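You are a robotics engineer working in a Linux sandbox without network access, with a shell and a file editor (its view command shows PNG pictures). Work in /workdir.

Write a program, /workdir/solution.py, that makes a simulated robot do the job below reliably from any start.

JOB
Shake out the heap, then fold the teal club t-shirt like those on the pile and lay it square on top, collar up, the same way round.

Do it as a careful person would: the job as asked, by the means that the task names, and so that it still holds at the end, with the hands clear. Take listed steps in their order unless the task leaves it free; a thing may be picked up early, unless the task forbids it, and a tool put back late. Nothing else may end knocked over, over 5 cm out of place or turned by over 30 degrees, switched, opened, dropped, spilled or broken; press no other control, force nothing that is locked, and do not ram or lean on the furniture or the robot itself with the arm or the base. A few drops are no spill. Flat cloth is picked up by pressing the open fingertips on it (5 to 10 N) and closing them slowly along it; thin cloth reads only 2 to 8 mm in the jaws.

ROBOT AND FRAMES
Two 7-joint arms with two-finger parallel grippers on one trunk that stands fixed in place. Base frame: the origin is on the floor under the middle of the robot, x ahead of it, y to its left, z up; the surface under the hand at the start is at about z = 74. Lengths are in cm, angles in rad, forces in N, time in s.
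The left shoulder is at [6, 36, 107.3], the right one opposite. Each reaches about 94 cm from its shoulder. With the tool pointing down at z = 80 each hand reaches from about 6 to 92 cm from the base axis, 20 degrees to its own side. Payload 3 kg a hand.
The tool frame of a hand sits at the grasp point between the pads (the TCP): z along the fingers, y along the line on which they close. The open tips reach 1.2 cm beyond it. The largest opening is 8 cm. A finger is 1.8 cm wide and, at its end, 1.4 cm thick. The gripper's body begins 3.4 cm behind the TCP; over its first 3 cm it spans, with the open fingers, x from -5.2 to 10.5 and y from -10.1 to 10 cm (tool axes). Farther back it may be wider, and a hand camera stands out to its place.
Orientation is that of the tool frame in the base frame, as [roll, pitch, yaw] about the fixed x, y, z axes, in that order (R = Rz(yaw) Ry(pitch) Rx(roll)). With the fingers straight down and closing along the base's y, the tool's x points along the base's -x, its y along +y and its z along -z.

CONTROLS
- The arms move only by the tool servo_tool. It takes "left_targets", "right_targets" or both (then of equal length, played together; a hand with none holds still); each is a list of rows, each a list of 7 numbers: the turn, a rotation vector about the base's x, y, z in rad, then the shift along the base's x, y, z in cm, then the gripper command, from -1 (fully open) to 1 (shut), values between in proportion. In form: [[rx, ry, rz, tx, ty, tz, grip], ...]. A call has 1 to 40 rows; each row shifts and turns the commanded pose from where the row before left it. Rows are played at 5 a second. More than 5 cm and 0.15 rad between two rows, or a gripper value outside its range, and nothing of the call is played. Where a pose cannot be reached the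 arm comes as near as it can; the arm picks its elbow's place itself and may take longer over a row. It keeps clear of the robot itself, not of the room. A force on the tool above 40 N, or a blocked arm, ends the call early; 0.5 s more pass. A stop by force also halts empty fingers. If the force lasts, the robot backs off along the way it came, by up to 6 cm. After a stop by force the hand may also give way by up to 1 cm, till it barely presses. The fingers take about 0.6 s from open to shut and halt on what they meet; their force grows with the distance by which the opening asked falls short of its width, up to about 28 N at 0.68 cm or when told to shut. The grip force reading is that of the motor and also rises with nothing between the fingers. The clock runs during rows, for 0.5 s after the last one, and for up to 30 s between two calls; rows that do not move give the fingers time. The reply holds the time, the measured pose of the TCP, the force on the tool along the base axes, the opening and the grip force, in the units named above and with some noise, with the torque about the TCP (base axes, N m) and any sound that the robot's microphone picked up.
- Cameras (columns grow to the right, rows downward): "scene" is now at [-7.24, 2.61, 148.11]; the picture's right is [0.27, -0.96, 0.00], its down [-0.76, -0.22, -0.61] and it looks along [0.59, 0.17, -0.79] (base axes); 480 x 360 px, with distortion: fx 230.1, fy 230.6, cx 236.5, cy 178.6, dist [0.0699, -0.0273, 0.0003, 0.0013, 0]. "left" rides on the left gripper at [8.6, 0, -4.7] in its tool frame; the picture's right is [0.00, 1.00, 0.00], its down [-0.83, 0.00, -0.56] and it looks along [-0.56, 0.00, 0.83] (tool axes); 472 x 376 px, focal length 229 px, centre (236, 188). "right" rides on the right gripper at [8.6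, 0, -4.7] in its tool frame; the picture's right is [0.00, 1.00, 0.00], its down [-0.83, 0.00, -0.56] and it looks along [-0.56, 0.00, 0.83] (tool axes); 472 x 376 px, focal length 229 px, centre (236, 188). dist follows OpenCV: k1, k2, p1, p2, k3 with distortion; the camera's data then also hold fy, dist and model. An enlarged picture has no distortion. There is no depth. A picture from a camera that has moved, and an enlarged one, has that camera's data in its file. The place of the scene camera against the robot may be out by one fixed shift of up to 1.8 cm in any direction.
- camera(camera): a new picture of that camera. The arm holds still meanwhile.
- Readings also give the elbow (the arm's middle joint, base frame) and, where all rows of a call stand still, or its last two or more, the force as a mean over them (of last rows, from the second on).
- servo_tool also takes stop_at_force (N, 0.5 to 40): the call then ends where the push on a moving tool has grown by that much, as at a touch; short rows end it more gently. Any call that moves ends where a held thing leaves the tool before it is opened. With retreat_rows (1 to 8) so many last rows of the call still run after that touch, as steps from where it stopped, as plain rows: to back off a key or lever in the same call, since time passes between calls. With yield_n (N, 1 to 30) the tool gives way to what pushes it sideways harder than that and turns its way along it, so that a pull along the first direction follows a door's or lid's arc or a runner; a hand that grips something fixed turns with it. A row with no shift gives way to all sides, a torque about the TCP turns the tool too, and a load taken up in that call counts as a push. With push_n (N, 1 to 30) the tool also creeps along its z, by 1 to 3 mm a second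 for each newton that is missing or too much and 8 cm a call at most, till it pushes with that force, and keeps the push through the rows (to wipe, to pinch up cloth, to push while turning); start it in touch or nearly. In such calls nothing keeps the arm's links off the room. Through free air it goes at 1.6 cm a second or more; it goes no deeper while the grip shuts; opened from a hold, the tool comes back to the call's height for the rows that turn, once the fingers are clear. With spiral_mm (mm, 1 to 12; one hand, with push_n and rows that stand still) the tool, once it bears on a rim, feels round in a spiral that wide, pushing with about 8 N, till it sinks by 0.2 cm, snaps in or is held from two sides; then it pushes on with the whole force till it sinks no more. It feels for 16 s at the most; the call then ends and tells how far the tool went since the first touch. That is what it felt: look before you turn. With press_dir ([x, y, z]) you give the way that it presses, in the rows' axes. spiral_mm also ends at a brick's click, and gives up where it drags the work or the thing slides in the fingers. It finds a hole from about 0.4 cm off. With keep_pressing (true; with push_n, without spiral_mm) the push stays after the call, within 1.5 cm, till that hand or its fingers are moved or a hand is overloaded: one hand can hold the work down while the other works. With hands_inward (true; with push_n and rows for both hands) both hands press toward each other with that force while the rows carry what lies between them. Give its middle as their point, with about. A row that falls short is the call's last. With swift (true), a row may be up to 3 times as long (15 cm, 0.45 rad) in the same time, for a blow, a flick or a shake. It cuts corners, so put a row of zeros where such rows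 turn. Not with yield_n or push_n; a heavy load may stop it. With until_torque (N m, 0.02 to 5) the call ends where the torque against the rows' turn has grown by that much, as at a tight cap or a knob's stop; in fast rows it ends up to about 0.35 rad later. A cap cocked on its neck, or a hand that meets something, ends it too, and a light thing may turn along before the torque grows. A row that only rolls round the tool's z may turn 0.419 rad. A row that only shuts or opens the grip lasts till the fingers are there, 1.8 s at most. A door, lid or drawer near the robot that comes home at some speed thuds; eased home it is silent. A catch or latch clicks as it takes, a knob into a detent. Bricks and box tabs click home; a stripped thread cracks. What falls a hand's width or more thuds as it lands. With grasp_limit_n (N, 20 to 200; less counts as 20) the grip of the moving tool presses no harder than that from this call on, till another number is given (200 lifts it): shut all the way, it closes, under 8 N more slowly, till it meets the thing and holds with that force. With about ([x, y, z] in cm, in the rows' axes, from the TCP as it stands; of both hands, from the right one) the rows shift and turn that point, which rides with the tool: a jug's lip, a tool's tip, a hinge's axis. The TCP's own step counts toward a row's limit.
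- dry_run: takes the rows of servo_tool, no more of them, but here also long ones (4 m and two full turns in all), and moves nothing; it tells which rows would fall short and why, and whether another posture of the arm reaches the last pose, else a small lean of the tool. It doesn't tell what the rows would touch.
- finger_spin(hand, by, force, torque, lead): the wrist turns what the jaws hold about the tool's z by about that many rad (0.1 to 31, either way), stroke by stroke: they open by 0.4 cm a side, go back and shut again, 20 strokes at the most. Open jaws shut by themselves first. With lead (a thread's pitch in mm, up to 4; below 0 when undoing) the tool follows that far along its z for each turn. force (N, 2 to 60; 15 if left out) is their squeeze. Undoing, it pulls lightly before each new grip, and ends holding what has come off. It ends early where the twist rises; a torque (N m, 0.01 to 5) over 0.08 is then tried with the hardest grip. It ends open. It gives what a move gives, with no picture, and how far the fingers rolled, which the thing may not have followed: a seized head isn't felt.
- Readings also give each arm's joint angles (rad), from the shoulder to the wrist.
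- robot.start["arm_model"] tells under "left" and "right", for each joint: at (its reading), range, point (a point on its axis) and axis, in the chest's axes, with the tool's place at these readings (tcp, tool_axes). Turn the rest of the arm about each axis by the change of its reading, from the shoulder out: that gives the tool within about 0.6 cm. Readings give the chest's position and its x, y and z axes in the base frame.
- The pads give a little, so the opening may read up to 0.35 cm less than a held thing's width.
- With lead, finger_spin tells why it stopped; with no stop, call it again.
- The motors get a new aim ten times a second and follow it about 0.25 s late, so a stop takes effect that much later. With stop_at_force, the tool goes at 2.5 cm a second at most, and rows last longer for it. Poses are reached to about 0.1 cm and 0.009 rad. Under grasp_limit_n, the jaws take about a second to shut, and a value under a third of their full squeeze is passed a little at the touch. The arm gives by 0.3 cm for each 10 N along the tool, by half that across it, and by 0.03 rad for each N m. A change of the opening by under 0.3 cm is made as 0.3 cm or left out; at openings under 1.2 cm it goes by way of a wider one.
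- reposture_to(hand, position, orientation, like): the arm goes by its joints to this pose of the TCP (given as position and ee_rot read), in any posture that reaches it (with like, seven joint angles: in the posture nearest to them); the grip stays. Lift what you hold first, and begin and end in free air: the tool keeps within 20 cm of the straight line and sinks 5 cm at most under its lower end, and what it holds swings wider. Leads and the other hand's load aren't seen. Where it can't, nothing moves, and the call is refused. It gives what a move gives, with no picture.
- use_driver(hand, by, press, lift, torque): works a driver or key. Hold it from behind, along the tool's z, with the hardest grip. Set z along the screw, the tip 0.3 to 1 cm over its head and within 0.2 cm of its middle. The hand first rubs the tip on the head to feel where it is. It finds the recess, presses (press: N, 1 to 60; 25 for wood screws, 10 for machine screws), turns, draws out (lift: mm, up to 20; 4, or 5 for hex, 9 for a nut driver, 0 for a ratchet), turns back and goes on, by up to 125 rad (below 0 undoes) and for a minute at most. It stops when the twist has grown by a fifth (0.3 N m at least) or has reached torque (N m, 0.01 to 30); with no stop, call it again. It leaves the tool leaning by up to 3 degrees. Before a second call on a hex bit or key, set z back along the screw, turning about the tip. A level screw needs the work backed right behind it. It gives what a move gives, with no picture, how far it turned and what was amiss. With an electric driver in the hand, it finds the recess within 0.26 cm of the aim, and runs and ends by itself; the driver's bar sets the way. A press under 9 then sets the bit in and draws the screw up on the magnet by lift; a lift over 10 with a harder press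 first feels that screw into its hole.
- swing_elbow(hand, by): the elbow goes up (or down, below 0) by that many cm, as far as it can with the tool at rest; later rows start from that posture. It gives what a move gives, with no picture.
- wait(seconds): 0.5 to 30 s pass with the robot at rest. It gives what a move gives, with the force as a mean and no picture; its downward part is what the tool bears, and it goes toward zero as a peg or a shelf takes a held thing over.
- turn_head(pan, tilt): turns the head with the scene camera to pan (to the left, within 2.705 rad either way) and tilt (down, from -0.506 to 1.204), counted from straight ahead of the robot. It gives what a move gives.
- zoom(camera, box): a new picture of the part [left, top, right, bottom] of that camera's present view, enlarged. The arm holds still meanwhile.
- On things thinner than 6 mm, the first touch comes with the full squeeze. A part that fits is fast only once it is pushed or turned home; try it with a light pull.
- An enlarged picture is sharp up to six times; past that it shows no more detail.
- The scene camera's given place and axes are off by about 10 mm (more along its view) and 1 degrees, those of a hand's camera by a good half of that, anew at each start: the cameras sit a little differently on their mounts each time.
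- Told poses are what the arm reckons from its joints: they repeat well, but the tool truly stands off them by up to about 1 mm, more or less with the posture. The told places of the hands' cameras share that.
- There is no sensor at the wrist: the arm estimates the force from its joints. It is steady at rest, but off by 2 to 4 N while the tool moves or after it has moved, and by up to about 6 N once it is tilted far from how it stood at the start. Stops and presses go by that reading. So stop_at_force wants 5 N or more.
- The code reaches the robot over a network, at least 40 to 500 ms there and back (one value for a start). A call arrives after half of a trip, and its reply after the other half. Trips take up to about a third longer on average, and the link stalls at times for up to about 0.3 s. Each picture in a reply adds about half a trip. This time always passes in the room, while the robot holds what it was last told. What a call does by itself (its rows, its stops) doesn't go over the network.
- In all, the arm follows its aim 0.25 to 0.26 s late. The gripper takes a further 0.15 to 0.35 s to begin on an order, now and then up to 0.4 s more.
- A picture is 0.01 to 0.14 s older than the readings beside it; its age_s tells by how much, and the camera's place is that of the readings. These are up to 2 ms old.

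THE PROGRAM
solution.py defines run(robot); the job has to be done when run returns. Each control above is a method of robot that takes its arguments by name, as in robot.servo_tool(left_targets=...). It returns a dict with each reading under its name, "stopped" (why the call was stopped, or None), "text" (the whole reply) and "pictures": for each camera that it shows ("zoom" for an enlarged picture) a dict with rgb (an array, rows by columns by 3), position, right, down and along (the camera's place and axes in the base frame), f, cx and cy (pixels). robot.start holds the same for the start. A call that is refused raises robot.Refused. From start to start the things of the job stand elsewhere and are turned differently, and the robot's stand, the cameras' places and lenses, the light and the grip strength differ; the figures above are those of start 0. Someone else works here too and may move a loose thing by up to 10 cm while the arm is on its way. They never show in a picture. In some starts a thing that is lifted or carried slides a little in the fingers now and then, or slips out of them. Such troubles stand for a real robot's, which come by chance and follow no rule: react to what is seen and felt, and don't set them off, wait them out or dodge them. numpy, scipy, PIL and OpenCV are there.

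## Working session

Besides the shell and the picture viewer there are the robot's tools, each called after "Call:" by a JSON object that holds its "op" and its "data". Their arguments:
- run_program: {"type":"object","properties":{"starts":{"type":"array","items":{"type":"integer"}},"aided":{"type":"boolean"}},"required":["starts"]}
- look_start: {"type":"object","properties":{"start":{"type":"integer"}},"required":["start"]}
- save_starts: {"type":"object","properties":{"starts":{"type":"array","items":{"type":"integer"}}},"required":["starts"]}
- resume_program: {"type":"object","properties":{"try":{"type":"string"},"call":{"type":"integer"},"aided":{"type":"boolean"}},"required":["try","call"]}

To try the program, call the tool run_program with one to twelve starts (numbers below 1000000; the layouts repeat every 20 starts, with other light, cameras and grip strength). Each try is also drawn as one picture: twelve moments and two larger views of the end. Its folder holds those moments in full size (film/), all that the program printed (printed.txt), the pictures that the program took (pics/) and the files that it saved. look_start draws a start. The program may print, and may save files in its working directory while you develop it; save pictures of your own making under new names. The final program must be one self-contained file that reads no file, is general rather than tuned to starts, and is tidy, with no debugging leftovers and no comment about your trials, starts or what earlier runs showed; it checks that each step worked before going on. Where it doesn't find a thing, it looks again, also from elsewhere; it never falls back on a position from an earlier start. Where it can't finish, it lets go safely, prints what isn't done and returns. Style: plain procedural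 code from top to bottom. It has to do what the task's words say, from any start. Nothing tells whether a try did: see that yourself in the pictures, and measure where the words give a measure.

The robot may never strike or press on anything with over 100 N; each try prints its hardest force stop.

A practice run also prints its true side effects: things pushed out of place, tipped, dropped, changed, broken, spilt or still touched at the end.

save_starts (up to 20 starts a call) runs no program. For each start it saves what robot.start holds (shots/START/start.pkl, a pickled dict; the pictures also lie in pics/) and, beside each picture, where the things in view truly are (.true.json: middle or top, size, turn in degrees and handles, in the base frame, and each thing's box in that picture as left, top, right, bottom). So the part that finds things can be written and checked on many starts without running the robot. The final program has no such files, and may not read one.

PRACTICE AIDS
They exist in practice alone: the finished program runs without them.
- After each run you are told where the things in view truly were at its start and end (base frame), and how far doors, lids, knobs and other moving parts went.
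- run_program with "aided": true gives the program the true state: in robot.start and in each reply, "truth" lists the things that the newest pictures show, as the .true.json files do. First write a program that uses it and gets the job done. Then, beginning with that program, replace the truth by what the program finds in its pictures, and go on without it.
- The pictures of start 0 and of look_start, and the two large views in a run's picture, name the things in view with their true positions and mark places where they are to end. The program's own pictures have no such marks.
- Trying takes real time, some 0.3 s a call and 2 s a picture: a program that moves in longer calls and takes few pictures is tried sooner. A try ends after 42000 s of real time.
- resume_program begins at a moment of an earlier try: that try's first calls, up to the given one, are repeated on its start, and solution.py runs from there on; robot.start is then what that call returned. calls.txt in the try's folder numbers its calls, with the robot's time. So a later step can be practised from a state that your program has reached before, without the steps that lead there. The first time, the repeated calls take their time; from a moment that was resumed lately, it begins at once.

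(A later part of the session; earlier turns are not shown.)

```bash
cd /workdir; sed -n 1,520p dev/sol.py
```

```text
"""Shake out a heaped t-shirt, fold it like those on the pile and lay it on top.

The shirt is hung from its lowest points till the hands hold one side of it, and laid flat with
its print up. Both side folds are made in one to and fro movement. Then it is lifted by its half
line, which folds it in two, and laid on the pile.

Lengths are in cm and angles in degrees. A hand's way point is
(x, y, z, yaw, lean toward +x, lean toward +y) in the base frame.
"""
import cv2
import numpy as np
from scipy.ndimage import map_coordinates
from scipy.optimize import minimize
from scipy.spatial.transform import Rotation

TABLE_Z = 74.0
HANDS = ("left", "right")
OTHER = {"left": "right", "right": "left"}
SIDE = {"left": 1, "right": -1}
INWARD = {"left": -90, "right": 90}     # yaw at which a hand's camera looks at the other hand
OPEN, HALF_OPEN, AJAR, SHUT = -1.0, 0.0, 0.35, 1.0
LOOKOUT = {"left": (50, 18, 120, 0, -25, 0, OPEN), "right": (48, -30, 118, 0, -20, 0, OPEN)}
POSTURE = {"left": [0.15, 0, 0.18, 1.69, 0.14, 1.86, 0.34],         # joint angles at the lookouts
           "right": [0.15, -0.2, 0, 1.97, 0.04, 1.72, 0.13]}
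STANDBY = {"left": (55, 36, 108, -90, 0, 0), "right": (55, -28, 108, 90, 0, 0)}
PUSH = 7                                # newtons with which the fingertips press on cloth
TWO_LAYERS, FOUR_LAYERS = 0.29, 0.55    # the least that the jaws read on a pinch of so many
ABREAST = 19.0                          # as near as the hands can work side by side
SHOULDER_Z = 107.3
REACH = (22.5, 70.5)                    # least and most from shoulder to wrist
NEAREST_X = 28.0                        # nearer than this the arms are too folded to work
GRIPPER = np.array([(x, y, z) for x in (-5.2, 10.5) for y in (-10, 10) for z in (-3.4, -7)])

# One side of the flat shirt's outline: (across from its middle, down from the top of the collar).
OUTLINE = np.array([(-7.5, 0), (0, 2.2), (7.5, 0), (20.4, 7), (36, 18.4), (28, 30.5), (23, 28),
                    (22.8, 44), (22.5, 69.5), (4, 69.5)])
UPPER, LOWER = OUTLINE[:8], OUTLINE[7:]
SLEEVE_TIP, HEM_CORNER = OUTLINE[4], OUTLINE[8]
SLEEVE = np.array([(27, 11.8), *OUTLINE[4:7]])
HEM = np.array([*OUTLINE[7:9], *(OUTLINE[8:6:-1] * [-1, 1])])
LENGTH = HEM_CORNER[1]
SHOULDER_HOLD = np.array([19.5, 8.6])
STRIP_ROWS = (8, 17, 26, 35, 44, 53, 62)

SCALE = 4                               # pixels per cm in a plan view
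PLAN = np.stack(np.meshgrid(110 - (np.arange(100 * SCALE) + 0.5) / SCALE,
                            70 - (np.arange(140 * SCALE) + 0.5) / SCALE, indexing="ij"), -1)

now = {}        # the latest readings
jaws = {}       # the latest grip command of each hand
table = {}      # its outline, the wall at its left, and the corner, yaw and axes of the work place
pile = {}       # centre, yaw, axes, size, height and looks of the top shirt of the pile
camera_shift = np.zeros(3)      # what is to be added to the told place of the right camera


class Lost(Exception):
    """A step did not work: the shirt has to be looked at anew."""


# ---------------------------------------------------------------- geometry

def heading(degrees):
    return np.array([np.cos(np.radians(degrees)), np.sin(np.radians(degrees))])


def bearing(vector):
    return np.degrees(np.arctan2(vector[1], vector[0]))


def unit(vector):
    return vector / np.linalg.norm(vector)


def on_table(ahead, left):
    """Base x, y of a place given from the near left corner of the work place."""
    return table["corner"] + ahead * table["ahead"] + left * table["left"]


def table_coordinates(points):
    return (points - table["corner"]) @ np.array([table["ahead"], table["left"]]).T


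def on_shirt(pose, points):
    """Base x, y of points of a flat shirt. At a pose of yaw 0 its collar is to the left."""
    return pose[:2] + np.asarray(points) @ np.array([heading(pose[2]), heading(pose[2] - 90)])


def put_pile(centre, yaw):
    pile.update(centre=centre, yaw=yaw, ahead=heading(yaw), left=heading(yaw + 90))


def pile_coordinates(points):
    return (points - pile["centre"]) @ np.array([pile["ahead"], pile["left"]]).T


def pile_corners(margin):
    along, across = pile["length"] / 2 + margin, pile["width"] / 2 + margin
    return np.array([pile["centre"] + i * along * pile["ahead"] + j * across * pile["left"]
                     for i, j in ((1, 1), (1, -1), (-1, -1), (-1, 1))])


def free_width():
    """The width of the table between the wall at its left edge and the pile."""
    return -table_coordinates(pile_corners(0))[:, 1].max()


# ---------------------------------------------------------------- moving

def act(control, **arguments):
    reply = control(**arguments)
    now.update(reply)
    if (now.get('t') or 0) > T_LIMIT: raise RuntimeError('time limit')  #D
    return reply


def position(hand):
    return np.array(now[hand + "_position"], float)


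def holds(hand):
    return jaws[hand] == SHUT and 0.06 < now[hand + "_width"] < 2


def check_hold(hands):
    if not all(map(holds, hands)):
        raise Lost("the shirt slipped from a hand")


def orientation(yaw, lean_x, lean_y):
    lean = Rotation.from_rotvec([lean_y, -lean_x, 0], degrees=True)
    return lean * Rotation.from_euler("xyz", [180, 0, 180 + yaw], degrees=True)


def whereabouts(hand):
    """The way point at which the hand stands, with a yaw in the range that its wrist has."""
    turn = Rotation.from_euler("xyz", now[hand + "_ee_rot"])
    tool = turn.apply([0, 0, 1])
    lean = np.degrees(np.arccos(np.clip(-tool[2], -1, 1))) * heading(bearing(tool))
    upright = Rotation.from_rotvec([-lean[1], lean[0], 0], degrees=True) * turn
    lowest = -180 - 45 * SIDE[hand]
    yaw = (bearing(upright.apply([-1, 0, 0])) - lowest) % 360 + lowest
    return np.array([*position(hand), yaw, *lean])


def raised(hand, by):
    return whereabouts(hand) + [0, 0, by, 0, 0, 0]


def outward(hand, point):
    """The level vector from the arm's shoulder to a point."""
    return np.array(point[:2]) - [6, 36 * SIDE[hand]]


def arm_length(hand, point):
    """How far from the shoulder the wrist is at a way point."""
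    tool = orientation(*point[3:6]).apply([0, 0, 1])
    offset = np.array([*outward(hand, point), point[2] - SHOULDER_Z]) - 20.7 * tool
    return np.hypot(offset @ tool, np.linalg.norm(np.cross(offset, tool)) - 8.8)


def allowed(hand, point):
    """A way point brought within the arm's reach, and clear of the wall and the table."""
    point = np.array(point[:6], float)
    while arm_length(hand, point) > REACH[1]:
        point[:2] -= 0.3 * unit(outward(hand, point))
    while arm_length(hand, point) < REACH[0]:
        point[0] += 0.3
    corners = point[:3] + orientation(*point[3:]).apply(GRIPPER)
    point[2] += max(TABLE_Z + 0.5 - corners[:, 2].min(), 0)
    if table:
        normal, distance = table["wall"]
        point[:2] -= max((corners[:, :2] @ normal).max() + 1 - distance, 0) * normal
    return point


def carrying(hand, x, y, z):
    """A way point with the tool leaning outward as far as height and reach call for."""
    out = outward(hand, (x, y))
    lean = np.clip((z - 110) * 1.2, 0, 70) + np.clip((np.linalg.norm(out) - 65) * 1.2, 0, 25)
    return (x, y, z, INWARD[hand], *(lean * unit(out)))


def play(robot, rows, **options):
    """Play the rows of one or both hands, up to where something stops them."""
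    for first in range(0, len(next(iter(rows.values()))), 40):
        targets = {hand + "_targets": part[first:first + 40] for hand, part in rows.items()}
        if act(robot.servo_tool, **targets, **options)["stopped"]:
            return


def move(robot, paths, step=9.0, **options):
    """Lead the hands together through their way points, at most `step` cm a row, and tell
    whether they arrived.

    A seventh number in a way point is a new grip command. A way point that is given
    twice makes a row at rest.
    """
    swift = step > 5
    last = {hand: whereabouts(hand) for hand in paths}
    rows = {hand: [] for hand in paths}
    for index in range(max(map(len, paths.values()))):
        points = {hand: path[min(index, len(path) - 1)] for hand, path in paths.items()}
        goals = {hand: allowed(hand, point) for hand, point in points.items()}
        changes = np.array([goals[hand] - last[hand] for hand in paths])
        shift = np.linalg.norm(changes[:, :3], axis=1).max()
        turn = (abs(changes[:, 3]) + np.linalg.norm(changes[:, 4:], axis=1)).max()
        count = int(np.ceil(max(1, shift / step, turn / (18 if swift else 8))))
        for hand, point in points.items():
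            if len(point) > 6:
                jaws[hand] = point[6]
            track = np.linspace(last[hand], goals[hand], count + 1)
            for start, end in zip(track, track[1:]):
                turn = (orientation(*end[3:]) * orientation(*start[3:]).inv()).as_rotvec()
                rows[hand].append([*turn.tolist(), *(end - start)[:3].tolist(), float(jaws[hand])])
        last = goals
    play(robot, rows, **options, **({"swift": True} if swift else {}))
    if not options and any(np.linalg.norm(position(h) - last[h][:3]) > 1.5 for h in paths): note('SHORT', {h[0]: (position(h).round().tolist(), last[h][:3].round().tolist()) for h in paths}, now['stopped'] or '', [f.name for f in traceback.extract_stack()[-3:-1]])  #D
    return all(np.linalg.norm(position(hand) - last[hand][:3]) < 1.5 for hand in paths)


def shake(robot, hands):
    strokes = [-14, 0, 14, 0] * 2
    play(robot, {hand: [[0, 0, 0, 0, 0, z, jaws[hand]] for z in strokes] for hand in hands},
         swift=True)
    check_hold(hands)


def let_go(robot, hands, grip=OPEN):
    jaws.update({hand: grip for hand in hands})
    play(robot, {hand: [[0, 0, 0, 0, 0, 0, grip]] for hand in hands})


def reposture(robot, hand):
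    """Go to the lookout by the joints. This brings back an elbow that has drifted, which on the
    left would meet the wall."""
    place, turn = LOOKOUT[hand][:3], orientation(*LOOKOUT[hand][3:6])
    try:
        act(robot.reposture_to, hand=hand, position=list(place),
            orientation=turn.as_euler("xyz").tolist(), like=POSTURE[hand])
    except robot.Refused as why:  #D
        note('refused', why)  #D
        move(robot, {hand: [LOOKOUT[hand]]})  #D
    except robot.Refused:
        move(robot, {hand: [LOOKOUT[hand]]})


def withdraw(robot, hands):
    """Let go, and take the hands up to where they can look at the table."""
    if any(jaws[hand] == SHUT for hand in hands):
        let_go(robot, hands, HALF_OPEN)
    paths = {}
    for hand in hands:
        x, y, z, yaw = whereabouts(hand)[:4]
        clear = (max(x, 45), np.clip(y, -45, 35), max(z + 8, 102), yaw, 0, 0, OPEN)
        paths[hand] = [raised(hand, 3), raised(hand, 8), clear] + [LOOKOUT[hand]] * (hand == "right")
    move(robot, paths)
    for hand in hands:
        if hand == "left" or abs(now[hand + "_joint angles"][0] - POSTURE[hand][0]) > 0.4:
            reposture(robot, hand)


def pinch(robot, places, opening=5, press=True, level=TABLE_Z):
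    """Press the open fingertips on the cloth at (x, y, yaw, lean x, lean y) and close them.
    Without `press` they close as they come down, for a tip that lies between them."""
    grip, paths = 1 - opening / 4, {}
    for hand, (x, y, *angles) in places.items():
        x, y, z = [x, y, level] + orientation(*angles).apply([0, 0, -1.9 if press else -2.4])
        paths[hand] = [(x, y, z + above, *angles, grip) for above in (9, 9, 3, 0.7, 0)]
        if np.linalg.norm(allowed(hand, paths[hand][-1])[:2] - paths[hand][-1][:2]) > 2.5:
            note('pinch out of reach', hand, np.round(places[hand], 1))  #D
            return False
    if not move(robot, paths):
        return False
    if press:
        play(robot, {hand: [[0, 0, 0, 0, 0, 0, grip]] * 4 for hand in places}, push_n=PUSH)
    pressed = [(position(h)[2].round(2).item(), now[h + '_ft_force'][2]) for h in places]; t = now['t']  #D
    closing = [grip] * 2 + np.linspace(grip, SHUT, 6).tolist()
    jaws.update({hand: SHUT for hand in places})
    play(robot, {hand: [[0, 0, 0, 0, 0, 0, g] for g in closing] for hand in places}, push_n=PUSH)
    note('pinch', traceback.extract_stack()[-2].name, {h[0]: (position(h).round(1).tolist(), now[h + '_width']) for h in places}, pressed, round(now['t'] - t, 1), now['stopped'] or '')  #D
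    return all(map(holds, places))


def pinch_layers(robot, places, opening, least):
    """Pinch till the jaws of both hands read at least so much; tell whether they do."""
    for attempt in range(3):
        if attempt:
            let_go(robot, HANDS, 1 - opening / 4)
        if pinch(robot, places, opening) and min(now[hand + "_width"] for hand in HANDS) >= least:
            return True
    return False


def line(gap, span):
    """How the hands hold a line of the shirt that runs from the wall toward the pile:
    for each its place to the left, its yaw and its lean to the left."""
    left = (90, 0) if whereabouts("left")[3] > 0 else (-90, 25)
    return {"left": (-gap, table["yaw"] + left[0], left[1]),
            "right": (-gap - span, table["yaw"] + 90, -10)}


def station(hold, hand, ahead, height, lean):
    left, yaw, lean_left = hold[hand]
    return (*on_table(ahead, left), TABLE_Z + height, yaw, lean, lean_left)


def carry(robot, hold, stations, step=8):
    """Carry the held line through stations of (ahead, height, lean), or pairs of such."""
    pairs = [np.broadcast_to(both, (2, 3)) for both in stations]
    paths = {hand: [station(hold, hand, *pair[index]) for pair in pairs]
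             for index, hand in enumerate(HANDS)}
    arrived = move(robot, paths, step)
    check_hold(HANDS)
    if not arrived:
        raise Lost("the arms were held up")


# ---------------------------------------------------------------- seeing

def photo(robot, camera):
    return act(robot.camera, camera=camera)["pictures"][camera]


def sample(picture, points):
    """The picture's colours at an array of 3-D points, and which of them are in view."""
    rays = points - np.asarray(picture["position"])
    depth = np.maximum(rays @ np.asarray(picture["along"]), 1e-3)
    u, v = rays @ np.asarray(picture["right"]) / depth, rays @ np.asarray(picture["down"]) / depth
    if picture.get("dist") is not None:
        square = np.minimum(u * u + v * v, 2.5)
        stretch = 1 + picture["dist"][0] * square + picture["dist"][1] * square ** 2
        u, v = u * stretch, v * stretch
    u = (picture["f"] * u + picture["cx"]).astype(np.float32)
    v = (picture.get("fy", picture["f"]) * v + picture["cy"]).astype(np.float32)
    rgb = np.asarray(picture["rgb"], np.float32)
    seen = (u > 0) & (u < rgb.shape[1] - 1) & (v > 0) & (v < rgb.shape[0] - 1)
    return cv2.remap(rgb, u, v, cv2.INTER_LINEAR), seen


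def at_height(points, z):
    return np.concatenate([points, np.full_like(points[..., :1], z)], -1)


def plan_view(picture, z):
    """The picture redrawn as seen from straight above, true to scale at height z."""
    return sample(picture, at_height(PLAN, z))[0]


def to_pixels(points):
    return ((np.array([110, 70]) - points) * SCALE - 0.5)[..., ::-1]


def polygon_mask(points):
    corners = np.round(to_pixels(np.asarray(points)) * 8).astype(np.int32)
    return cv2.fillPoly(np.zeros(PLAN.shape[:2], np.uint8), [corners], 1, shift=3)


def morph(mask, operation, size):
    pixels = int(size * SCALE) | 1
    disc = cv2.getStructuringElement(cv2.MORPH_ELLIPSE, (pixels, pixels))
    return cv2.morphologyEx(mask.astype(np.uint8), operation, disc)


def teal(rgb):
    red, green, blue = cv2.GaussianBlur(rgb, (0, 0), 0.8).transpose(2, 0, 1)
    return ((green - red) / (green + red + 10) > 0.07) & ((blue - green) / (green + blue + 10) < 0.08)


def blobs(mask):
    """The separate pieces of a mask with their holes filled, the largest first."""
    outlines = cv2.findContours(mask.astype(np.uint8), cv2.RETR_EXTERNAL, cv2.CHAIN_APPROX_NONE)[0]
    outlines = sorted(outlines, key=cv2.contourArea, reverse=True)
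    return [cv2.drawContours(np.zeros(mask.shape, np.uint8), [outline], 0, 1, -1)
            for outline in outlines if cv2.contourArea(outline) > 20 * SCALE ** 2]


def area(mask):
    return np.count_nonzero(mask) / SCALE ** 2


def printed(rgb, mask):
    """The light print inside the outline of a shirt."""
    inside = morph(mask, cv2.MORPH_ERODE, 2) > 0
    return inside & ~teal(rgb) & (rgb[..., 0] > np.median(rgb[..., 0][mask > 0]) + 25)


def rectangle(mask):
    """The smallest rectangle round a mask: centre, two axes and its size along them."""
    centre, size, angle = cv2.minAreaRect(PLAN[mask > 0].astype(np.float32))
    return np.array(centre), np.array([heading(angle), heading(angle + 90)]), np.array(size)


def find_table(pictures):
    """Find the near and the left edge of the table top, which is warmer in colour than the room:
    its yaw, and how far they are from the base."""
    ahead, left = np.arange(5, 95, 0.5), np.arange(-50, 80, 0.5)
    yaws, nears, sides = np.arange(-15, 15.1, 1.0), [], []
    for yaw in yaws:
        points = ahead[:, None, None] * heading(yaw) + left[None, :, None] * heading(yaw + 90)
        near = side = 0
        for picture in pictures:
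            rgb, seen = sample(picture, at_height(points, TABLE_Z))
            warm = (rgb[..., 0] - rgb[..., 2]) / (rgb[..., 0] + rgb[..., 2] + 30)
            warm[~seen | teal(rgb)] = np.nan
            near = near + np.nansum(np.clip(warm[3:] - warm[:-3], -0.1, 0.15)[:70], 1)
            side = side + np.nansum(np.clip(warm[:, :-3] - warm[:, 3:], -0.05, 0.1), 0)
        nears.append(np.convolve(near, [1, 2, 1], "same"))
        sides.append(np.convolve(side * (left[:-3] > 30), [1, 2, 1], "same"))
    best = np.argmax(np.max(nears, 1) + 3 * np.max(sides, 1))
    return yaws[best], ahead[nears[best].argmax()] + 0.75, left[sides[best].argmax()] + 0.75


def lay_out(table_yaw, near, side):
    """Lay out the work place as near to the robot as the table and the arms allow."""
    forward, normal = heading(table_yaw), heading(table_yaw + 90)
    outline = [(near + a) * forward + (side + b) * normal
               for a, b in ((0, 1), (78, 1), (78, -118), (0, -118))]
    ends = [np.maximum((near + 3) * forward + (side - b) * normal, [NEAREST_X, -np.inf])
            for b in (0, 72)]
    yaw = bearing(ends[0] - ends[1]) - 90
    to_wall = side - (ends[0] + 18 * heading(yaw)) @ normal
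    table.update(mask=polygon_mask(outline), wall=(normal, side), yaw=yaw, ahead=heading(yaw),
                 left=heading(yaw + 90), corner=ends[0] + to_wall * heading(yaw + 90))
    note('table', table_yaw, outline[0].round(1), 'work', round(yaw, 1), table['corner'].round(1))  #D


def pile_patch(picture, yaw, z, margin):
    """The red of a rectangle round the pile's centre, in which the print stands out."""
    ahead, left = (np.arange(-half * SCALE, half * SCALE) / SCALE
                   for half in np.round([pile["length"] / 2, pile["width"] / 2]) + margin)
    points = ahead[:, None, None] * heading(yaw) + left[None, :, None] * heading(yaw + 90)
    return sample(picture, at_height(pile["centre"] + points, z))[0][..., 0].copy()


def find_pile(picture, z):
    """Find the top shirt of the pile: a teal rectangle with the print toward its folded end."""
    rgb = plan_view(picture, z)
    solid = sum(blobs(teal(rgb)), np.zeros(PLAN.shape[:2], np.uint8))
    for core in blobs(morph(solid, cv2.MORPH_OPEN, 12)):
        mask = morph(solid & morph(core, cv2.MORPH_DILATE, 6), cv2.MORPH_OPEN, 1)
        centre, axes, size = rectangle(mask)
        motif = printed(rgb, mask)
        if area(mask) > max(500, 0.85 * size.prod()) and area(motif) > 30:
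            ahead = axes[size.argmax()]
            put_pile(centre, bearing(ahead * np.sign((centre - PLAN[motif].mean(0)) @ ahead)))
            pile.update(z=z, length=size.max(), width=size.min(),
                        below_print=size.max() / 2 + pile_coordinates(PLAN[motif].mean(0))[0])
            pile.update(looks=pile_patch(picture, pile["yaw"], z, -2))
            return True
    return False


def find_top_shirt(picture, z):
    """The centre and the yaw of the folded shirt that lies on top of the pile, by its print."""
    fits = []
    for yaw in pile["yaw"] + np.arange(-30, 31):
        scores = cv2.matchTemplate(pile_patch(picture, yaw, z, 10), pile["looks"], cv2.TM_CCOEFF_NORMED)
        ahead, left = np.array(np.unravel_index(scores.argmax(), scores.shape)) / SCALE - 12
        fits.append((scores.max(), pile["centre"] + ahead * heading(yaw) + left * heading(yaw + 90), yaw))
    score, centre, yaw = max(fits, key=lambda fit: fit[0])
    note('top shirt', round(float(score), 2), pile_coordinates(centre).round(1), round(yaw - pile['yaw']))  #D
    show('pile', plan_view(picture, z), pile_corners(0), centre)  #D
    if score < 0.5:
        raise Lost("no print shows on the pile")
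    return centre, yaw


def pile_height(first, second):
    """The height at which two pictures of the pile from different places agree."""
    points = PLAN[polygon_mask(pile_corners(-2)) > 0][None, ::3]
    heights = np.arange(TABLE_Z, TABLE_Z + 16, 0.2)
    agreement = [np.corrcoef([sample(picture, at_height(points, z))[0][0, :, 0]
                              for picture in (first, second)])[0, 1] for z in heights]
    return heights[np.argmax(agreement)]


def find_shirt(picture, z=TABLE_Z + 0.5):
    """The plan view and the outline of the shirt where it lies on the table beside the pile."""
    rgb, eye, corners = plan_view(picture, z), np.asarray(picture["position"]), pile_corners(1.5)
    shadow = [eye[:2] + (corners - eye[:2]) * (eye[2] - z) / (eye[2] - level)
              for level in (TABLE_Z, pile["z"])]
    hidden = polygon_mask(cv2.convexHull(np.vstack(shadow).astype(np.float32))[:, 0])
    beside = (table["mask"] > 0) & (hidden == 0) & (pile_coordinates(PLAN)[..., 1] > 0)
    mask = morph(teal(rgb) & beside, cv2.MORPH_OPEN, 0.7)
    pieces = blobs(morph(mask, cv2.MORPH_CLOSE, 1))
    if not pieces:
        raise Lost("the shirt is not in sight")
    return rgb, pieces[0]


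def hanging_length(picture, top):
    """How far the shirt hangs down from this place."""
    drop, across = np.arange(0, top[2] - TABLE_Z, 1 / SCALE), np.arange(18, -18, -1 / SCALE)
    points = top - drop[:, None, None] * [0, 0, 1] + across[None, :, None] * [0, 1, 0]
    pieces = blobs(morph(teal(sample(picture, points)[0]), cv2.MORPH_CLOSE, 1.5))
    if not pieces:
        raise Lost("nothing hangs from the hand")
    rows = min((np.nonzero(piece)[0] for piece in pieces[:2]), key=np.mean)
    return rows.max() / SCALE


def depth_map(mask):
    """For each pixel, how far inside the outline it lies; below 0 outside."""
    inside, outside = (cv2.distanceTransform(part, cv2.DIST_L2, 5) for part in (mask, 1 - mask))
    return (inside - outside + 0.5 - mask) / SCALE


def probes(corners):
    """Points on and just inside a part of the shirt's outline, and how far inside they are."""
    points, depths = [], []
    for start, end in zip(corners, corners[1:]):
        along = unit(end - start)
        for distance in np.arange(1.5, np.linalg.norm(end - start) - 1, 2):
            for depth in (0, 1.2):
                points.append(start + distance * along + depth * np.array([-along[1], along[0]]))
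                depths.append(depth)
    return np.array(points), np.array(depths)


def mismatch(depth, places, wanted):
```

```bash
cd /workdir; sed -n 520,1100p dev/sol.py
```

```text
def mismatch(depth, places, wanted):
    columns, rows = np.moveaxis(to_pixels(places), -1, 0)
    found = map_coordinates(depth, [rows, columns], order=1, mode="nearest")
    return np.minimum(abs(found - wanted), 3).mean(-1)


def refine(depth, corners, pose):
    """The pose near this one that best fits a part of the outline, and its mean error."""
    points, wanted = probes(corners)
    fit = minimize(lambda trial: mismatch(depth, on_shirt(trial, points), wanted), pose,
                   method="Nelder-Mead", options={"initial_simplex": pose + 2 * np.eye(4, 3),
                                                  "xatol": 0.05, "fatol": 0.005})
    return fit.x, fit.fun


def match(depth, corners, yaws):
    """Search the table for a part of the shirt's outline."""
    points, wanted = probes(corners)
    places = PLAN[::6, ::6][depth[::6, ::6] > -3]
    fits = []
    for yaw in yaws:
        turned = on_shirt(np.array([0, 0, yaw]), points)
        origins = places - turned.mean(0)
        errors = mismatch(depth, origins[:, None] + turned, wanted)
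        fits.append((errors.min(), *origins[errors.argmin()], yaw))
    return min((refine(depth, corners, np.array(fit[1:])) for fit in sorted(fits)[:4]),
               key=lambda fit: fit[1])


def corner_of(mask, direction):
    """The point of an outline that sticks out most in a direction, and the way inward from it."""
    disc = cv2.getStructuringElement(cv2.MORPH_ELLIPSE, (14 * SCALE + 1,) * 2).astype(np.float32)
    bluntness = cv2.filter2D(mask.astype(np.float32), -1, disc / disc.sum())
    points = PLAN[mask > 0]
    tip = points[np.argmax(points @ direction - 35 * bluntness[mask > 0])]
    return tip, unit(points[np.linalg.norm(points - tip, axis=1) < 6].mean(0) - tip)


def find_sleeve(mask):
    """The tip of what looks most like a sleeve on the far side, and the way inward from it."""
    depth, fits = depth_map(mask), []
    for side, yaws in ((1, range(-70, 61, 8)), (-1, range(130, 261, 8))):
        pose, error = match(depth, (SLEEVE * [side, 1])[::side], yaws)
        tip, inside = on_shirt(pose, np.array([SLEEVE_TIP, SLEEVE_TIP + [-6, 1]]) * [side, 1])
        fits.append((error, tip, unit(inside - tip)))
    return min(fits, key=lambda fit: fit[0])[1:]


def hem_lies_far(picture):
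    """Whether the laid down shirt ends in a straight edge as wide as its hem."""
    rgb, mask = find_shirt(picture)
    ahead = table_coordinates(PLAN[mask > 0])[:, 0]
    show('scene', rgb)  #D
    note('far', ahead.max().round(), np.count_nonzero(ahead > ahead.max() - 12) / SCALE ** 2 / 12)  #D
    return ahead.max() > 33 and area(ahead > ahead.max() - 12) > 12 * 33


def find_strip(picture):
    """Measure the shirt with its sides folded in: its pose, its length, its near and far edge
    at STRIP_ROWS, and the place of its print."""
    rgb, mask = find_shirt(picture, TABLE_Z + 1.2)
    centre, axes, size = rectangle(mask)
    up = axes[size.argmax()] * np.sign(axes[size.argmax()][1])
    pose = np.array([*(centre + up * size.max() / 2), bearing(up) - 90])
    across, down = np.moveaxis((PLAN - pose[:2]) @ np.array([heading(pose[2]), -up]).T, -1, 0)
    cuts = [across[(mask > 0) & (abs(down - row) < 2)] for row in STRIP_ROWS]
    motif = printed(rgb, mask)
    show('strip', rgb)  #D
    if min(map(len, cuts)) == 0 or area(motif) < 30:
        raise Lost("the sides did not fold")
    edges = np.array([(cut.min(), cut.max()) for cut in cuts])
    return pose, size.max(), edges, (across[motif].mean(), down[motif].mean())


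# ---------------------------------------------------------------- shaking out

def look_down(robot, place, z, yaw=0):
    """A picture from the right hand, above a place at height z."""
    move(robot, {"right": [(*(place + 2 * heading(yaw)), z + 37, yaw, *(-20 * heading(yaw)), OPEN)]})
    picture = photo(robot, "right")
    return {**picture, "position": picture["position"] + camera_shift}


def survey(robot):
    """Measure the table and the pile with the hand cameras."""
    move(robot, {hand: [LOOKOUT[hand]] for hand in HANDS})
    lay_out(*find_table([photo(robot, hand) for hand in HANDS]))
    places, z = [(46, -32), (50, -50), (50, -12), (66, -32)], TABLE_Z + 4
    if not any(find_pile(look_down(robot, place, z + 3), z) for place in places):
        raise Lost("the pile was not found")
    aside, turned, above = (look_down(robot, pile["centre"] + [0, offset], z, yaw)
                            for offset, yaw in ((18, 0), (0, 180), (0, 0)))
    z = pile_height(aside, above)
    if not find_pile(above, z):
        raise Lost("the pile could not be measured")
    # With the hand turned round, the camera errs the opposite way.
    camera_shift[:2] = (find_top_shirt(turned, z)[0] - pile["centre"]) / 2
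    put_pile(pile["centre"] + camera_shift[:2], pile["yaw"])
    note('pile', {k: np.round(v, 1).tolist() for k, v in pile.items() if k not in ('ahead', 'left', 'looks')}, 'free', round(free_width(), 1))  #D
    pickle.dump((table, pile, camera_shift), open('state.pkl', 'wb'))  #D
    act(robot.turn_head, pan=0.1, tilt=0.5)


def overview(robot):
    if np.linalg.norm(position("left") - LOOKOUT["left"][:3]) > 1:
        move(robot, {"left": [LOOKOUT["left"]]})
    return photo(robot, "left")


def grab_heap(robot):
    """Take the top of the heap, or the middle of a shirt that lies low; tell with which hand."""
    for height in (7, 4, 0, 0, 0):
        rgb, mask = find_shirt(overview(robot), TABLE_Z + 0.8 * height)
        x, y = PLAN.reshape(-1, 2)[depth_map(mask).argmax()]
        show('heap', rgb, (x, y))  #D
        hand = "right" if np.linalg.norm(outward("right", (x, y))) < 72 else "left"
        yaw = -60 * SIDE[hand]
        move(robot, {OTHER[hand]: [STANDBY[OTHER[hand]]],
                     hand: [(x, y - 15 * (hand == "right"), 105, yaw, 0, 0, OPEN)]})
        if height:
            down = (x, y, TABLE_Z + height, yaw, 0, 0)
            move(robot, {hand: [(x, y, 96, yaw, 0, 0), down, down] + [(*down, SHUT)] * 5})
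        else:
            pinch(robot, {hand: (x, y, yaw, 0, 0)}, opening=8)
        if holds(hand):
            return hand
        withdraw(robot, [hand])
    raise Lost("the heap could not be gripped")


def grab_from_pile(robot):
    """Take the shirt off the pile with the right hand."""
    x, y = pile["centre"] + [6, 4]
    move(robot, {"left": [STANDBY["left"]]})
    if not pinch(robot, {"right": (x, y, 60, 0, 0)}, level=pile["z"] + 1):
        raise Lost("the shirt was found neither on the table nor on the pile")
    move(robot, {"right": [raised("right", 6), carrying("right", x, y + 6, pile["z"] + 35)]}, step=5)


def pick_up(robot):
    """Take the shirt from wherever it lies by one of its ends; tell which hand holds that."""
    try:
        spread = area(find_shirt(overview(robot))[1])
    except Lost:
        spread = 0
    note('spread', spread)  #D
    if spread > 1300:
        take_sleeve(robot)
        return "left"
    if spread > 100:
        hand = grab_heap(robot)
    else:
        hand = "right"
        grab_from_pile(robot)
    take_lowest(robot, hand)
    return OTHER[hand]


def hang(robot, hand):
    """Let the shirt hang from this hand alone, shake it, and tell how long it hangs."""
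    other = OTHER[hand]
    top = carrying(hand, *((55, 3) if hand == "left" else (47, 15)), 161)
    halfway = carrying(hand, 55, 10 * SIDE[hand], 112)
    if jaws[other] == SHUT:
        beside = carrying(other, 55, 20 * SIDE[other], 114)
        move(robot, {hand: [halfway], other: [beside] + [(*beside, OPEN)] * 3}, step=8)
        move(robot, {hand: [top], other: [STANDBY[other]]}, step=8)
    else:
        move(robot, {hand: [halfway, top], other: [STANDBY[other]]}, step=8)
    shake(robot, [hand])
    swinging = [hanging_length(photo(robot, "scene"), position(hand)) for _ in range(4)]
    note('   swing', swinging)  #D
    return np.clip(np.mean(swinging), 38, 77)


def trail(robot, hand, length):
    """Draw the hanging shirt's lowest part over the table, so that its tip lies straight."""
    z, other = TABLE_Z + length, OTHER[hand]
    start, end = ((52, -10), (56, 33)) if hand == "left" else ((47, 18), (49, -26))
    closer = (52, 19 * SIDE[other] + 4, 106, INWARD[other], 0, 0, OPEN)
    move(robot, {hand: [carrying(hand, *start, min(z + 10, 157)), carrying(hand, *end, z - 22)],
                 other: [STANDBY[other], closer]}, step=7)
    check_hold([hand])


def take_tip(robot, hand):
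    """Pinch the end of the shirt that points to this hand's side."""
    for inset in (2.0, 3.5):
        rgb, mask = find_shirt(photo(robot, hand))
        tip, inward = corner_of(mask, np.array([0, SIDE[hand]]))
        yaw = INWARD[hand] + np.clip(bearing(inward) - INWARD[hand], -40, 40)
        x, y = tip + inset * inward
        show('tip', rgb, tip, (x, y))  #D
        if pinch(robot, {hand: (x, y, yaw, 0, 0)}, opening=6, press=False):
            return
        move(robot, {hand: [(*raised(hand, 8), OPEN),
                            (x, y + 15 * SIDE[hand], 106, INWARD[hand], 0, 0)]})
    raise Lost("the tip of the shirt could not be pinched")


def take_lowest(robot, hand):
    """Hang the shirt from one hand and take its lowest point with the other; tell how far apart
    the two holds are."""
    length = hang(robot, hand)
    note('hang', hand, length, 'true', truly(hand))  #D
    trail(robot, hand, length)
    take_tip(robot, OTHER[hand])
    return length


def stretch(robot, gap, guess):
    """Lift the shirt between both hands, draw it taut and shake it; tell how it is held."""
    hold = line(gap, guess - 6)
    between = {hand: (58, 8 + 0.3 * guess * SIDE[hand], 112, hold[hand][1], 0, 0) for hand in HANDS}
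    move(robot, {hand: [between[hand], station(hold, hand, 36, 64, 35)] for hand in HANDS}, step=8)
    for _ in range(2):
        check_hold(HANDS)
        slack = np.array(now["left_ft_force"])
        move(robot, {"right": [station(line(gap, guess + 12), "right", 36, 64, 35)]},
             step=1, stop_at_force=5)
        note('stretch', round(guess, 1), '->', np.linalg.norm(position("left") - position("right")).round(1), (now['left_ft_force'] - slack).round(1), now['right_ft_force'])  #D
        if (slack - now["left_ft_force"])[1] > 1.2:
            break
    hold = line(gap, np.linalg.norm(position("left") - position("right")) - 2.5)
    carry(robot, hold, [(36, 64, 35)])
    shake(robot, HANDS)
    note('   holds', truly('left'), truly('right'))  #D
    return hold


def pinch_corner(robot, hand, tip, inward):
    place = tip + 4 * inward
    out = outward(hand, place)
    lean = np.clip((np.linalg.norm(out) - 76) * 4, 0, 15)
    return pinch(robot, {hand: (*place, bearing(-inward), *(-lean * inward))}, opening=4.5)


def take_hem_corner(robot):
    """Move the right hand from its sleeve to the hem corner on its side."""
    for _ in range(2):
        withdraw(robot, ["right"])
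        move(robot, {"right": [(60, -8, *LOOKOUT["right"][2:])]})
        rgb, mask = find_shirt(photo(robot, "right"))
        tip, inward = corner_of(mask, heading(table["yaw"] - 35))
        show('hem', rgb, tip)  #D
        if pinch_corner(robot, "right", tip, inward):
            return
    raise Lost("the hem corner could not be pinched")


def take_sleeve(robot):
    """Pinch a sleeve of the lying shirt with the left hand."""
    for _ in range(2):
        rgb, mask = find_shirt(overview(robot))
        tip, inward = find_sleeve(mask)
        show('sleeve', rgb, tip)  #D
        if pinch_corner(robot, "left", tip, inward):
            return
        withdraw(robot, ["left"])
    raise Lost("the sleeve could not be pinched")


def take_shoulder(robot):
    """Move the left hand to the far shoulder, if that lies spread out on the same side of the
    shirt as the hem corner in the right hand."""
    for opening in (5, 7):
        withdraw(robot, ["left"])
        rgb, mask = find_shirt(overview(robot))
        pose, error = match(depth_map(mask), UPPER, range(-70, -9, 5))
        hem = np.linalg.norm(on_shirt(pose, HEM_CORNER) - position("right")[:2])
        show('diagonal', rgb, on_shirt(pose, probes(UPPER)[0]), position('right')[:2])  #D
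        note('diagonal', round(error, 2), round(hem, 1), pose.round())  #D
        if error > 0.65 or hem > 20 or not holds("right"):
            return False
        if pinch(robot, {"left": (*on_shirt(pose, SHOULDER_HOLD), pose[2] + 90, 0, 0)}, opening):
            return True
    raise Lost("the shoulder could not be pinched")


def take_side(robot, hand):
    """Bring the hands to a shoulder and the hem corner below it, from a hold anywhere.

    What hangs lowest from a sleeve is the opposite hem corner, or else the other sleeve. Laid
    down by a sleeve and that hem corner, the shirt shows its other shoulder spread out.
    """
    span = take_lowest(robot, hand)
    for _ in range(7):
        carry(robot, stretch(robot, 10, span), [(51, 53, 40), (4, 11, -22)], step=7)
        if hem_lies_far(photo(robot, "scene")):
            take_hem_corner(robot)
            span = 76
        elif take_shoulder(robot):
            return stretch(robot, collar_gap() + SHOULDER_HOLD[1], 62)
        else:
            move(robot, {"right": [(*on_table(5, 8 - free_width()), 84, 90, -20, -15)]})
            withdraw(robot, ["right"])
            take_sleeve(robot)
            span = take_lowest(robot, "left")
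    raise Lost("the shirt did not hang out")


def collar_gap():
    """How far from the wall the collar of the laid out shirt is to be."""
    room = free_width() - LENGTH
    return max(room / 2, room - 3)


def lay_flat(robot, hold):
    """Swing the hanging shirt out and draw it over the table toward the robot."""
    carry(robot, hold, [(62, 62, 55), (30, 31, 10), (0.5, 4.5, -22)])
    withdraw(robot, HANDS)


def take_line(robot, upper, lower, ends, least=0):
    """Pinch the flat shirt at two points of its far side and lift it; tell how it is held."""
    normal, distance = table["wall"]
    down = ends[0][1] + max(on_shirt(upper, ends[0]) @ normal + 7.5 - distance, 0)
    left, right = on_shirt(upper, (ends[0][0], down)), on_shirt(lower, ends[1])
    places = {"left": (*left, upper[2] + 90, 0, 0), "right": (*right, lower[2] + 90, 0, -10)}
    if not pinch_layers(robot, places, 5, least):
        raise Lost("the side could not be pinched")
    hold = line(collar_gap() + down, np.linalg.norm(left - right) + 0.5)
    move(robot, {hand: [raised(hand, 6), station(hold, hand, 30, 30, 0),
                        station(hold, hand, 30, 60, 20)] for hand in HANDS}, step=7)
    check_hold(HANDS)
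    return hold


def turn_print_up(robot):
    """Turn the laid out shirt over till it lies flat with its print up; tell the poses of its
    upper and its lower part."""
    for tolerance in (1, 1, 1.3, 1.3, 1.6, 1.6):
        rgb, mask = find_shirt(overview(robot))
        depth = depth_map(mask)
        pose = match(depth, OUTLINE, range(-28, 29, 4))[0]
        (upper, upper_error), (lower, lower_error) = (refine(depth, part, pose) for part in (UPPER, LOWER))
        twist = abs(upper[2] - lower[2])
        show('flat', rgb, on_shirt(upper, probes(UPPER)[0]), on_shirt(lower, probes(LOWER)[0]))  #D
        note('flat', round(upper_error, 2), round(lower_error, 2), upper.round(1), lower.round(1), 'print', area(printed(rgb, mask)))  #D
        if upper_error > 1.1 or lower_error > 0.9 or twist > 35:
            break
        smooth = max(upper_error / 0.5, lower_error / 0.3, twist / 8) < tolerance
        if smooth and area(printed(rgb, mask)) > 25:
            return upper, lower
        hold = take_line(robot, upper, lower, (SHOULDER_HOLD, HEM_CORNER - 2))
        shake(robot, HANDS)
        lay_flat(robot, hold)
    raise Lost("the shirt does not lie flat")


# ---------------------------------------------------------------- folding

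def lay_folded(robot, hold):
    """Lay down a shirt that hangs from its far fold line: first its lower flap toward the robot,
    then the body back over it. The upper flap goes under the body by itself."""
    width = pile["width"] - 0.5
    turn, fold = width + np.array([0.7, -1.8]), np.array([6.3, 3.5])

    def both(ahead, height, lean):
        return np.transpose(np.broadcast_arrays(ahead, height, [lean] * 2))

    carry(robot, hold, [both(29, turn + 25, 10)] * 4 + [both(-1, turn, -25)], step=3.5)
    carry(robot, hold, [both(5.8, turn - 2.8, -20), both(fold + 0.65 * width, 8, -20),
                        both(fold + width - 4, 4, -25)], step=3.5)
    carry(robot, hold, [both(fold + width - 1, 3, -27)], step=1.5)
    photo(robot, 'right')  #D
    let_go(robot, HANDS, AJAR)
    move(robot, {hand: [station(hold, hand, far + 4, 3.5, -27)]
                 for hand, far in zip(HANDS, fold + width)}, step=2)
    withdraw(robot, HANDS)


def fold_sides(robot, upper, lower):
    """Fold both sides under, to the width of the pile."""
    ends = (pile["width"] / 2 + 0.2, 6.2), (pile["width"] / 2 - 1, LENGTH - 2)
    lay_folded(robot, take_line(robot, upper, lower, ends, TWO_LAYERS))


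def abreast(centre, z, yaw, lean, splay):
    """Way points for two hands side by side that face along a yaw. Their fingers lean ahead,
    and by the splay toward each other."""
    sides = {hand: SIDE[hand] * heading(yaw + 90) for hand in HANDS}
    return {hand: (*(centre + (ABREAST / 2 + 0.3) * side), z, yaw + INWARD[hand],
                   *(lean * heading(yaw) - splay * side)) for hand, side in sides.items()}


def move_abreast(robot, stations, step):
    points = [abreast(*entry) for entry in stations]
    return move(robot, {hand: [point[hand] for point in points] for hand in HANDS}, step)


def over_pile(back, height, lean, splay):
    """A station over the pile, counted from the middle of its collar edge."""
    centre = pile["centre"] + (pile["length"] / 2 - back) * pile["ahead"]
    return centre, pile["z"] + height, pile["yaw"], lean, splay


def take_half_line(robot):
    """Check the strip that the side folds left, and pinch all its layers at both ends of its
    half line."""
    move(robot, {"left": [(33, 36, 112, 0, 0, 0)], "right": [(50, -5, 114, 0, -20, 0)]})
    middle = on_table(19, -collar_gap() - LENGTH / 2 - 6)
    pose, length, edges, motif = find_strip(look_down(robot, middle, TABLE_Z + 4))
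    excess, off_middle = edges[:, 1] - edges[:, 0] - pile["width"], motif[0] - edges[1:4].mean()
    note('strip len', round(length, 1), 'near', table_coordinates(on_shirt(pose, np.c_[edges[:, 0], STRIP_ROWS]))[:, 0].round(1), 'excess', excess.round(1), 'off', round(off_middle, 1))  #D
    if excess.max() > 2 or excess.min() < -4 or abs(off_middle) > 2.5 or abs(length - LENGTH) > 6:
        raise Lost("the sides are not folded evenly")
    across, down = edges[len(edges) // 2].mean(), motif[1] + pile["below_print"]
    left, right = on_shirt(pose, [(across - ABREAST / 2, down), (across + ABREAST / 2, down)])
    yaw = pose[2]
    cramped = np.clip((29.5 - np.linalg.norm(outward("left", left))) * 2.8, -8, 10)
    stretched = np.clip((np.linalg.norm(outward("right", right)) - 78) * 3, -6, 15)
    places = {"left": (*left, yaw, *(-cramped * heading(yaw))),
              "right": (*right, yaw + 180, *(stretched * heading(yaw)))}
    move(robot, {"right": [(*(right + [2, -12]), 95, yaw + 180, 0, 0)]})
    if not pinch_layers(robot, places, 7, FOUR_LAYERS):
        raise Lost("the half line could not be pinched")


def lay_on_pile(robot):
    """Lift the strip by its half line, turn its upper half away from the robot, and lay it on
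    the pile from the collar to the fold. The splay keeps the hanging side folds from opening."""
    left, right = position("left")[:2], position("right")[:2]
    middle, yaw = (left + right) / 2, bearing(right - left)
    lifting = [(middle + [1, -3], TABLE_Z + 20, yaw + 88, 20, 10),
               (middle + [6, -14], TABLE_Z + 36, yaw + 70, 25, 24),
               ((58, -10), pile["z"] + 41, 40, 20, 30), over_pile(8, 41, 30, 30), over_pile(-4, 40, 40, 30)]
    laying = [over_pile(-4, 40, 40, 30)] * 4 + [
        over_pile(-4, 36, 40, 30), over_pile(4, 31, 30, 30), over_pile(21, 13, 0, 20),
        over_pile(pile["length"] - 4, 4.5, -20, 8)]
    for stations, step in ((lifting, 4), (laying, 3)):
        arrived = move_abreast(robot, stations, step)
        photo(robot, 'scene')  #D
        check_hold(HANDS)
        if not arrived:
            raise Lost("the arms were held up")
    let_go(robot, HANDS, AJAR)
    move_abreast(robot, [over_pile(pile["length"], height, -25, 8) for height in (5, 14)], step=3)
    move(robot, {"left": [(42, -15, 106, -70, 0, 0, OPEN)], "right": [(45, -50, 108, 45, 0, 0, OPEN)]})
    reposture(robot, "left")


def check_pile(robot):
    """See that the shirt lies square on the pile, with nothing sticking out."""
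    picture = look_down(robot, pile["centre"], pile["z"])
    outline = blobs(teal(plan_view(picture, pile["z"] + 2)) & (polygon_mask(pile_corners(12)) > 0))
    centre, yaw = find_top_shirt(picture, pile["z"] + 2)
    overhang = abs(pile_coordinates(PLAN[outline[0] > 0])) - [pile["length"] / 2, pile["width"] / 2]
    placed(outline[0], centre, yaw)  #D
    if overhang.max() > 1.8 or abs(pile_coordinates(centre)).max() > 2.2 or abs(yaw - pile["yaw"]) > 5.5:
        raise Lost("the shirt does not lie square on the pile")


def set_down(robot):
    """After a mishap, put down what is held in the middle of the work place and clear the hands."""
    keeper = next((hand for hand in reversed(HANDS) if holds(hand)), None)
    for hand in HANDS:
        if hand != keeper:
            let_go(robot, [hand])
            x, y, z, yaw = whereabouts(hand)[:4]
            move(robot, {hand: [raised(hand, 8 * (z < 100)), (max(x, 45), min(y, 35), max(z, 105), yaw, 0, 0)]})
            if hand == "left":
                reposture(robot, hand)
            move(robot, {hand: [STANDBY[hand]]})
    if keeper:
        x, y = on_table(22, -44 if keeper == "right" else -36)
        z = max(position(keeper)[2], 112)
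        move(robot, {keeper: [raised(keeper, 5), carrying(keeper, x, y, z)]}, step=7)
        move(robot, {keeper: [carrying(keeper, x, y, TABLE_Z + 12)]}, step=7)
        withdraw(robot, [keeper])


def fold_shirt(robot):
    lay_flat(robot, take_side(robot, pick_up(robot)))
    fold_sides(robot, *turn_print_up(robot))
    put_pile(*find_top_shirt(look_down(robot, pile["centre"], pile["z"]), pile["z"]))
    take_half_line(robot)
    lay_on_pile(robot)
    check_pile(robot)


def run(robot):
    now.update(robot.start)
    jaws.update(left=OPEN, right=OPEN)
    try:
        survey(robot)
    except Lost as trouble:
        print(f"The shirt is not folded: {trouble}.")
        return
    for attempt in range(8):
        try:
            fold_shirt(robot)
            note('DONE')  #D
            print("The shirt lies folded on the pile.")
            return
        except Lost as trouble:
            note('LOST', trouble, 't', now['t'])  #D
            print(f"Attempt {attempt + 1} failed: {trouble}.")
            set_down(robot)
    print("The shirt does not lie neatly folded on the pile.")
```

```bash
cd /workdir; cat dev/tail.py; for r in runs/023_start*; do echo $r; grep -h "strip len" $r/log.txt; done; ls runs/023_start9 | head -50
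```

```text
# ---- development wrapper ----
import contextlib, time, sys, traceback, pickle
TRUTH = {}
COUNT = [0]
T_LIMIT, T_MAX, VERBOSE = 460, 600, False


def truly(hand):
    th = TRUTH.get('teal club t-shirt')
    return th and np.linalg.norm(np.array(th['own_corners'] + [th['neck']]) - position(hand), axis=1).round().astype(int).tolist()


def note(*a):
    global T_LIMIT
    if a[0] == 'flat':
        T_LIMIT = max(T_LIMIT, min(now['t'] + 130, T_MAX))
    if str(a[0]).split()[0] in ('LOST', 'PLACED', 'calls', 'DONE') or 'Error' in str(a[0]) and 'time limit' not in str(a[0]) or VERBOSE:
        print(*a, file=sys.__stdout__, flush=True)
    print('  #', *a, flush=True)


def show(name, im, *pts):
    im = np.ascontiguousarray(np.clip(im, 0, 255).astype(np.uint8))
    for p, c in zip(pts, [(255, 0, 0), (255, 255, 0), (0, 0, 255), (255, 0, 255)] * 3):
        for q in np.reshape(p, (-1, 2)):
            cv2.circle(im, tuple(int(v) for v in to_pixels(q)), 2 if np.size(p) < 40 else 0, c, -1)
    cv2.imwrite(f'd{COUNT[0]:03d}_{name}.png', im[..., ::-1])


def hook(*a):
    pass


def placed(mask, centre, yaw):
    pc = pile_coordinates(PLAN[mask > 0]); L, W = pile['length'] / 2, pile['width'] / 2
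    cuts = [pc[abs(pc[:, 0] - a) < 2.5, 1] for a in (-14, -6, 2, 7, 12)]
    note('PLACED print', pile_coordinates(centre).round(1), round(yaw - pile['yaw']), 'far %.1f near %.1f' % (pc[:, 0].max() - L, -pc[:, 0].min() - L),
         'left', np.round([c.max() - W for c in cuts], 1), 'right', np.round([-c.min() - W for c in cuts], 1), 't', now['t'])


def rel():
    th = TRUTH['teal club t-shirt']; c = np.array(th['own_corners'] + [th['neck']]); l, r = position('left'), position('right')
    u = unit(l - r); q = (c - (l + r) / 2) @ np.array([u, np.cross(u, [0, 0, 1]), [0, 0, 1]]).T
    return ' '.join('(%5.1f %5.1f %5.1f)' % tuple(v) for v in q)


class Spy:
    def __init__(self, robot):
        self.robot, self.start, self.Refused = robot, robot.start, robot.Refused

    def __getattr__(self, name):
        def call(**kw):
            t = time.time()
            r = getattr(self.robot, name)(**kw)
            COUNT[0] += 1
            who = '/'.join(f.name for f in traceback.extract_stack()[-6:-1] if f.name not in ('run', 'job', 'move', 'play', 'act', '<module>'))
            n = len(kw.get('left_targets') or kw.get('right_targets') or [])
            s = f"[{COUNT[0]}] {name} {who} rows {n} real {time.time()-t:.0f} t {r.get('t')} {r.get('stopped') or ''}"
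            if name not in ('camera', 'zoom', 'dry_run', 'turn_head'):
                for h in ('left', 'right'):
                    s += f"\n     {h[0]} {np.round(r[h+'_position'],1)} w {r[h+'_width']} F {r[h+'_ft_force']} elb {np.round(r[h+'_elbow'])} q {np.round(r[h+'_joint angles'],2)}"
            for th in r.get('truth') or []:
                TRUTH[th['name']] = th
                if 'teal' in th['name']:
                    s += f"\n     TRUE {th['own_corners']} neck {th['neck']} open {th['lies_open']} top {th['top_z']}"
            print(s, flush=True)
            return r
        return call


job = run


def run(robot):
    t = time.time()
    with contextlib.redirect_stdout(open('log.txt', 'w')):
        try:
            job(Spy(robot))
        except Exception:
            note(traceback.format_exc()[-400:])
        note('calls', COUNT[0], 'sim', now.get('t'), 'real', round(time.time() - t))
runs/023_start1
  # strip len 68.0 near [7.9 6.9 6.4 5.8 5.3 4.8 4.5] excess [-3.  -2.4 -2.2 -1.8 -1.5 -1.6 -1.5] off 1.6
runs/023_start10
  # strip len 68.1 near [7.5 6.9 6.2 5.6 5.1 4.9 4.6] excess [-2.6 -2.8 -2.7 -2.7 -2.6 -2.4 -2.1] off 0.3
runs/023_start12
  # strip len 69.7 near [8.2 7.1 6.7 6.3 5.8 5.5 5.5] excess [-2.6 -1.9 -2.  -1.9 -1.7 -2.  -2.4] off -0.1
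  # strip len 69.1 near [6.9 6.3 6.  5.6 4.8 4.3 3.9] excess [-1.1 -1.5 -1.7 -1.8 -1.4 -1.2 -0.9] off 0.4
runs/023_start14
  # strip len 68.8 near [7.9 7.3 6.9 6.6 6.6 6.6 6.8] excess [-2.4 -2.2 -2.4 -2.3 -2.7 -2.9 -3.4] off -0.0
runs/023_start15
  # strip len 68.2 near [7.5 6.5 6.  5.3 5.  4.6 4.5] excess [-2.  -1.7 -1.6 -1.3 -1.4 -1.4 -1.3] off 1.4
runs/023_start16
  # strip len 68.1 near [6.5 4.9 4.8 4.4 4.1 4.  4.4] excess [-0.3  0.8  0.3  0.3  0.1 -0.3 -1.4] off 3.9
runs/023_start17
runs/023_start2
  # strip len 67.5 near [7.3 6.4 5.8 5.  4.9 4.5 4.4] excess [-2.  -1.9 -1.7 -1.5 -1.7 -1.4 -1.4] off 0.6
runs/023_start3
  # strip len 68.1 near [6.6 5.4 5.  4.9 4.8 4.8 5.2] excess [-1.  -0.2 -0.5 -0.7 -1.  -1.1 -1.9] off 3.5
runs/023_start4
  # strip len 68.3 near [7.3 6.5 6.1 5.6 5.5 5.3 4.9] excess [-1.5 -1.6 -1.7 -1.8 -2.1 -2.3 -2.1] off 0.7
runs/023_start8
  # strip len 69.1 near [7.6 7.  6.6 6.2 5.7 5.2 5.2] excess [-1.7 -1.7 -1.9 -1.9 -1.9 -1.8 -2.1] off 0.0
runs/023_start9
  # strip len 67.3 near [7.4 6.6 6.  6.  6.1 6.7 8. ] excess [-1.9 -2.3 -3.4 -5.6 -6.  -5.1 -5.3] off 1.6
calls.txt
d011_pile.png
d014_heap.png
d024_tip.png
d035_tip.png
d043_scene.png
d047_hem.png
d057_scene.png
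d061_diagonal.png
d066_sleeve.png
d077_tip.png
d085_scene.png
d089_diagonal.png
d101_flat.png
d111_flat.png
d122_flat.png
d136_pile.png
d139_strip.png
d149_sleeve.png
d152_sleeve.png
d164_sleeve.png
d167_sleeve.png
d179_sleeve.png
d182_sleeve.png
d194_sleeve.png
d197_sleeve.png
d209_sleeve.png
d212_sleeve.png
d224_sleeve.png
d227_sleeve.png
d239_sleeve.png
d242_sleeve.png
film
film.png
log.txt
pics
printed.txt
solution.py
state.pkl
```

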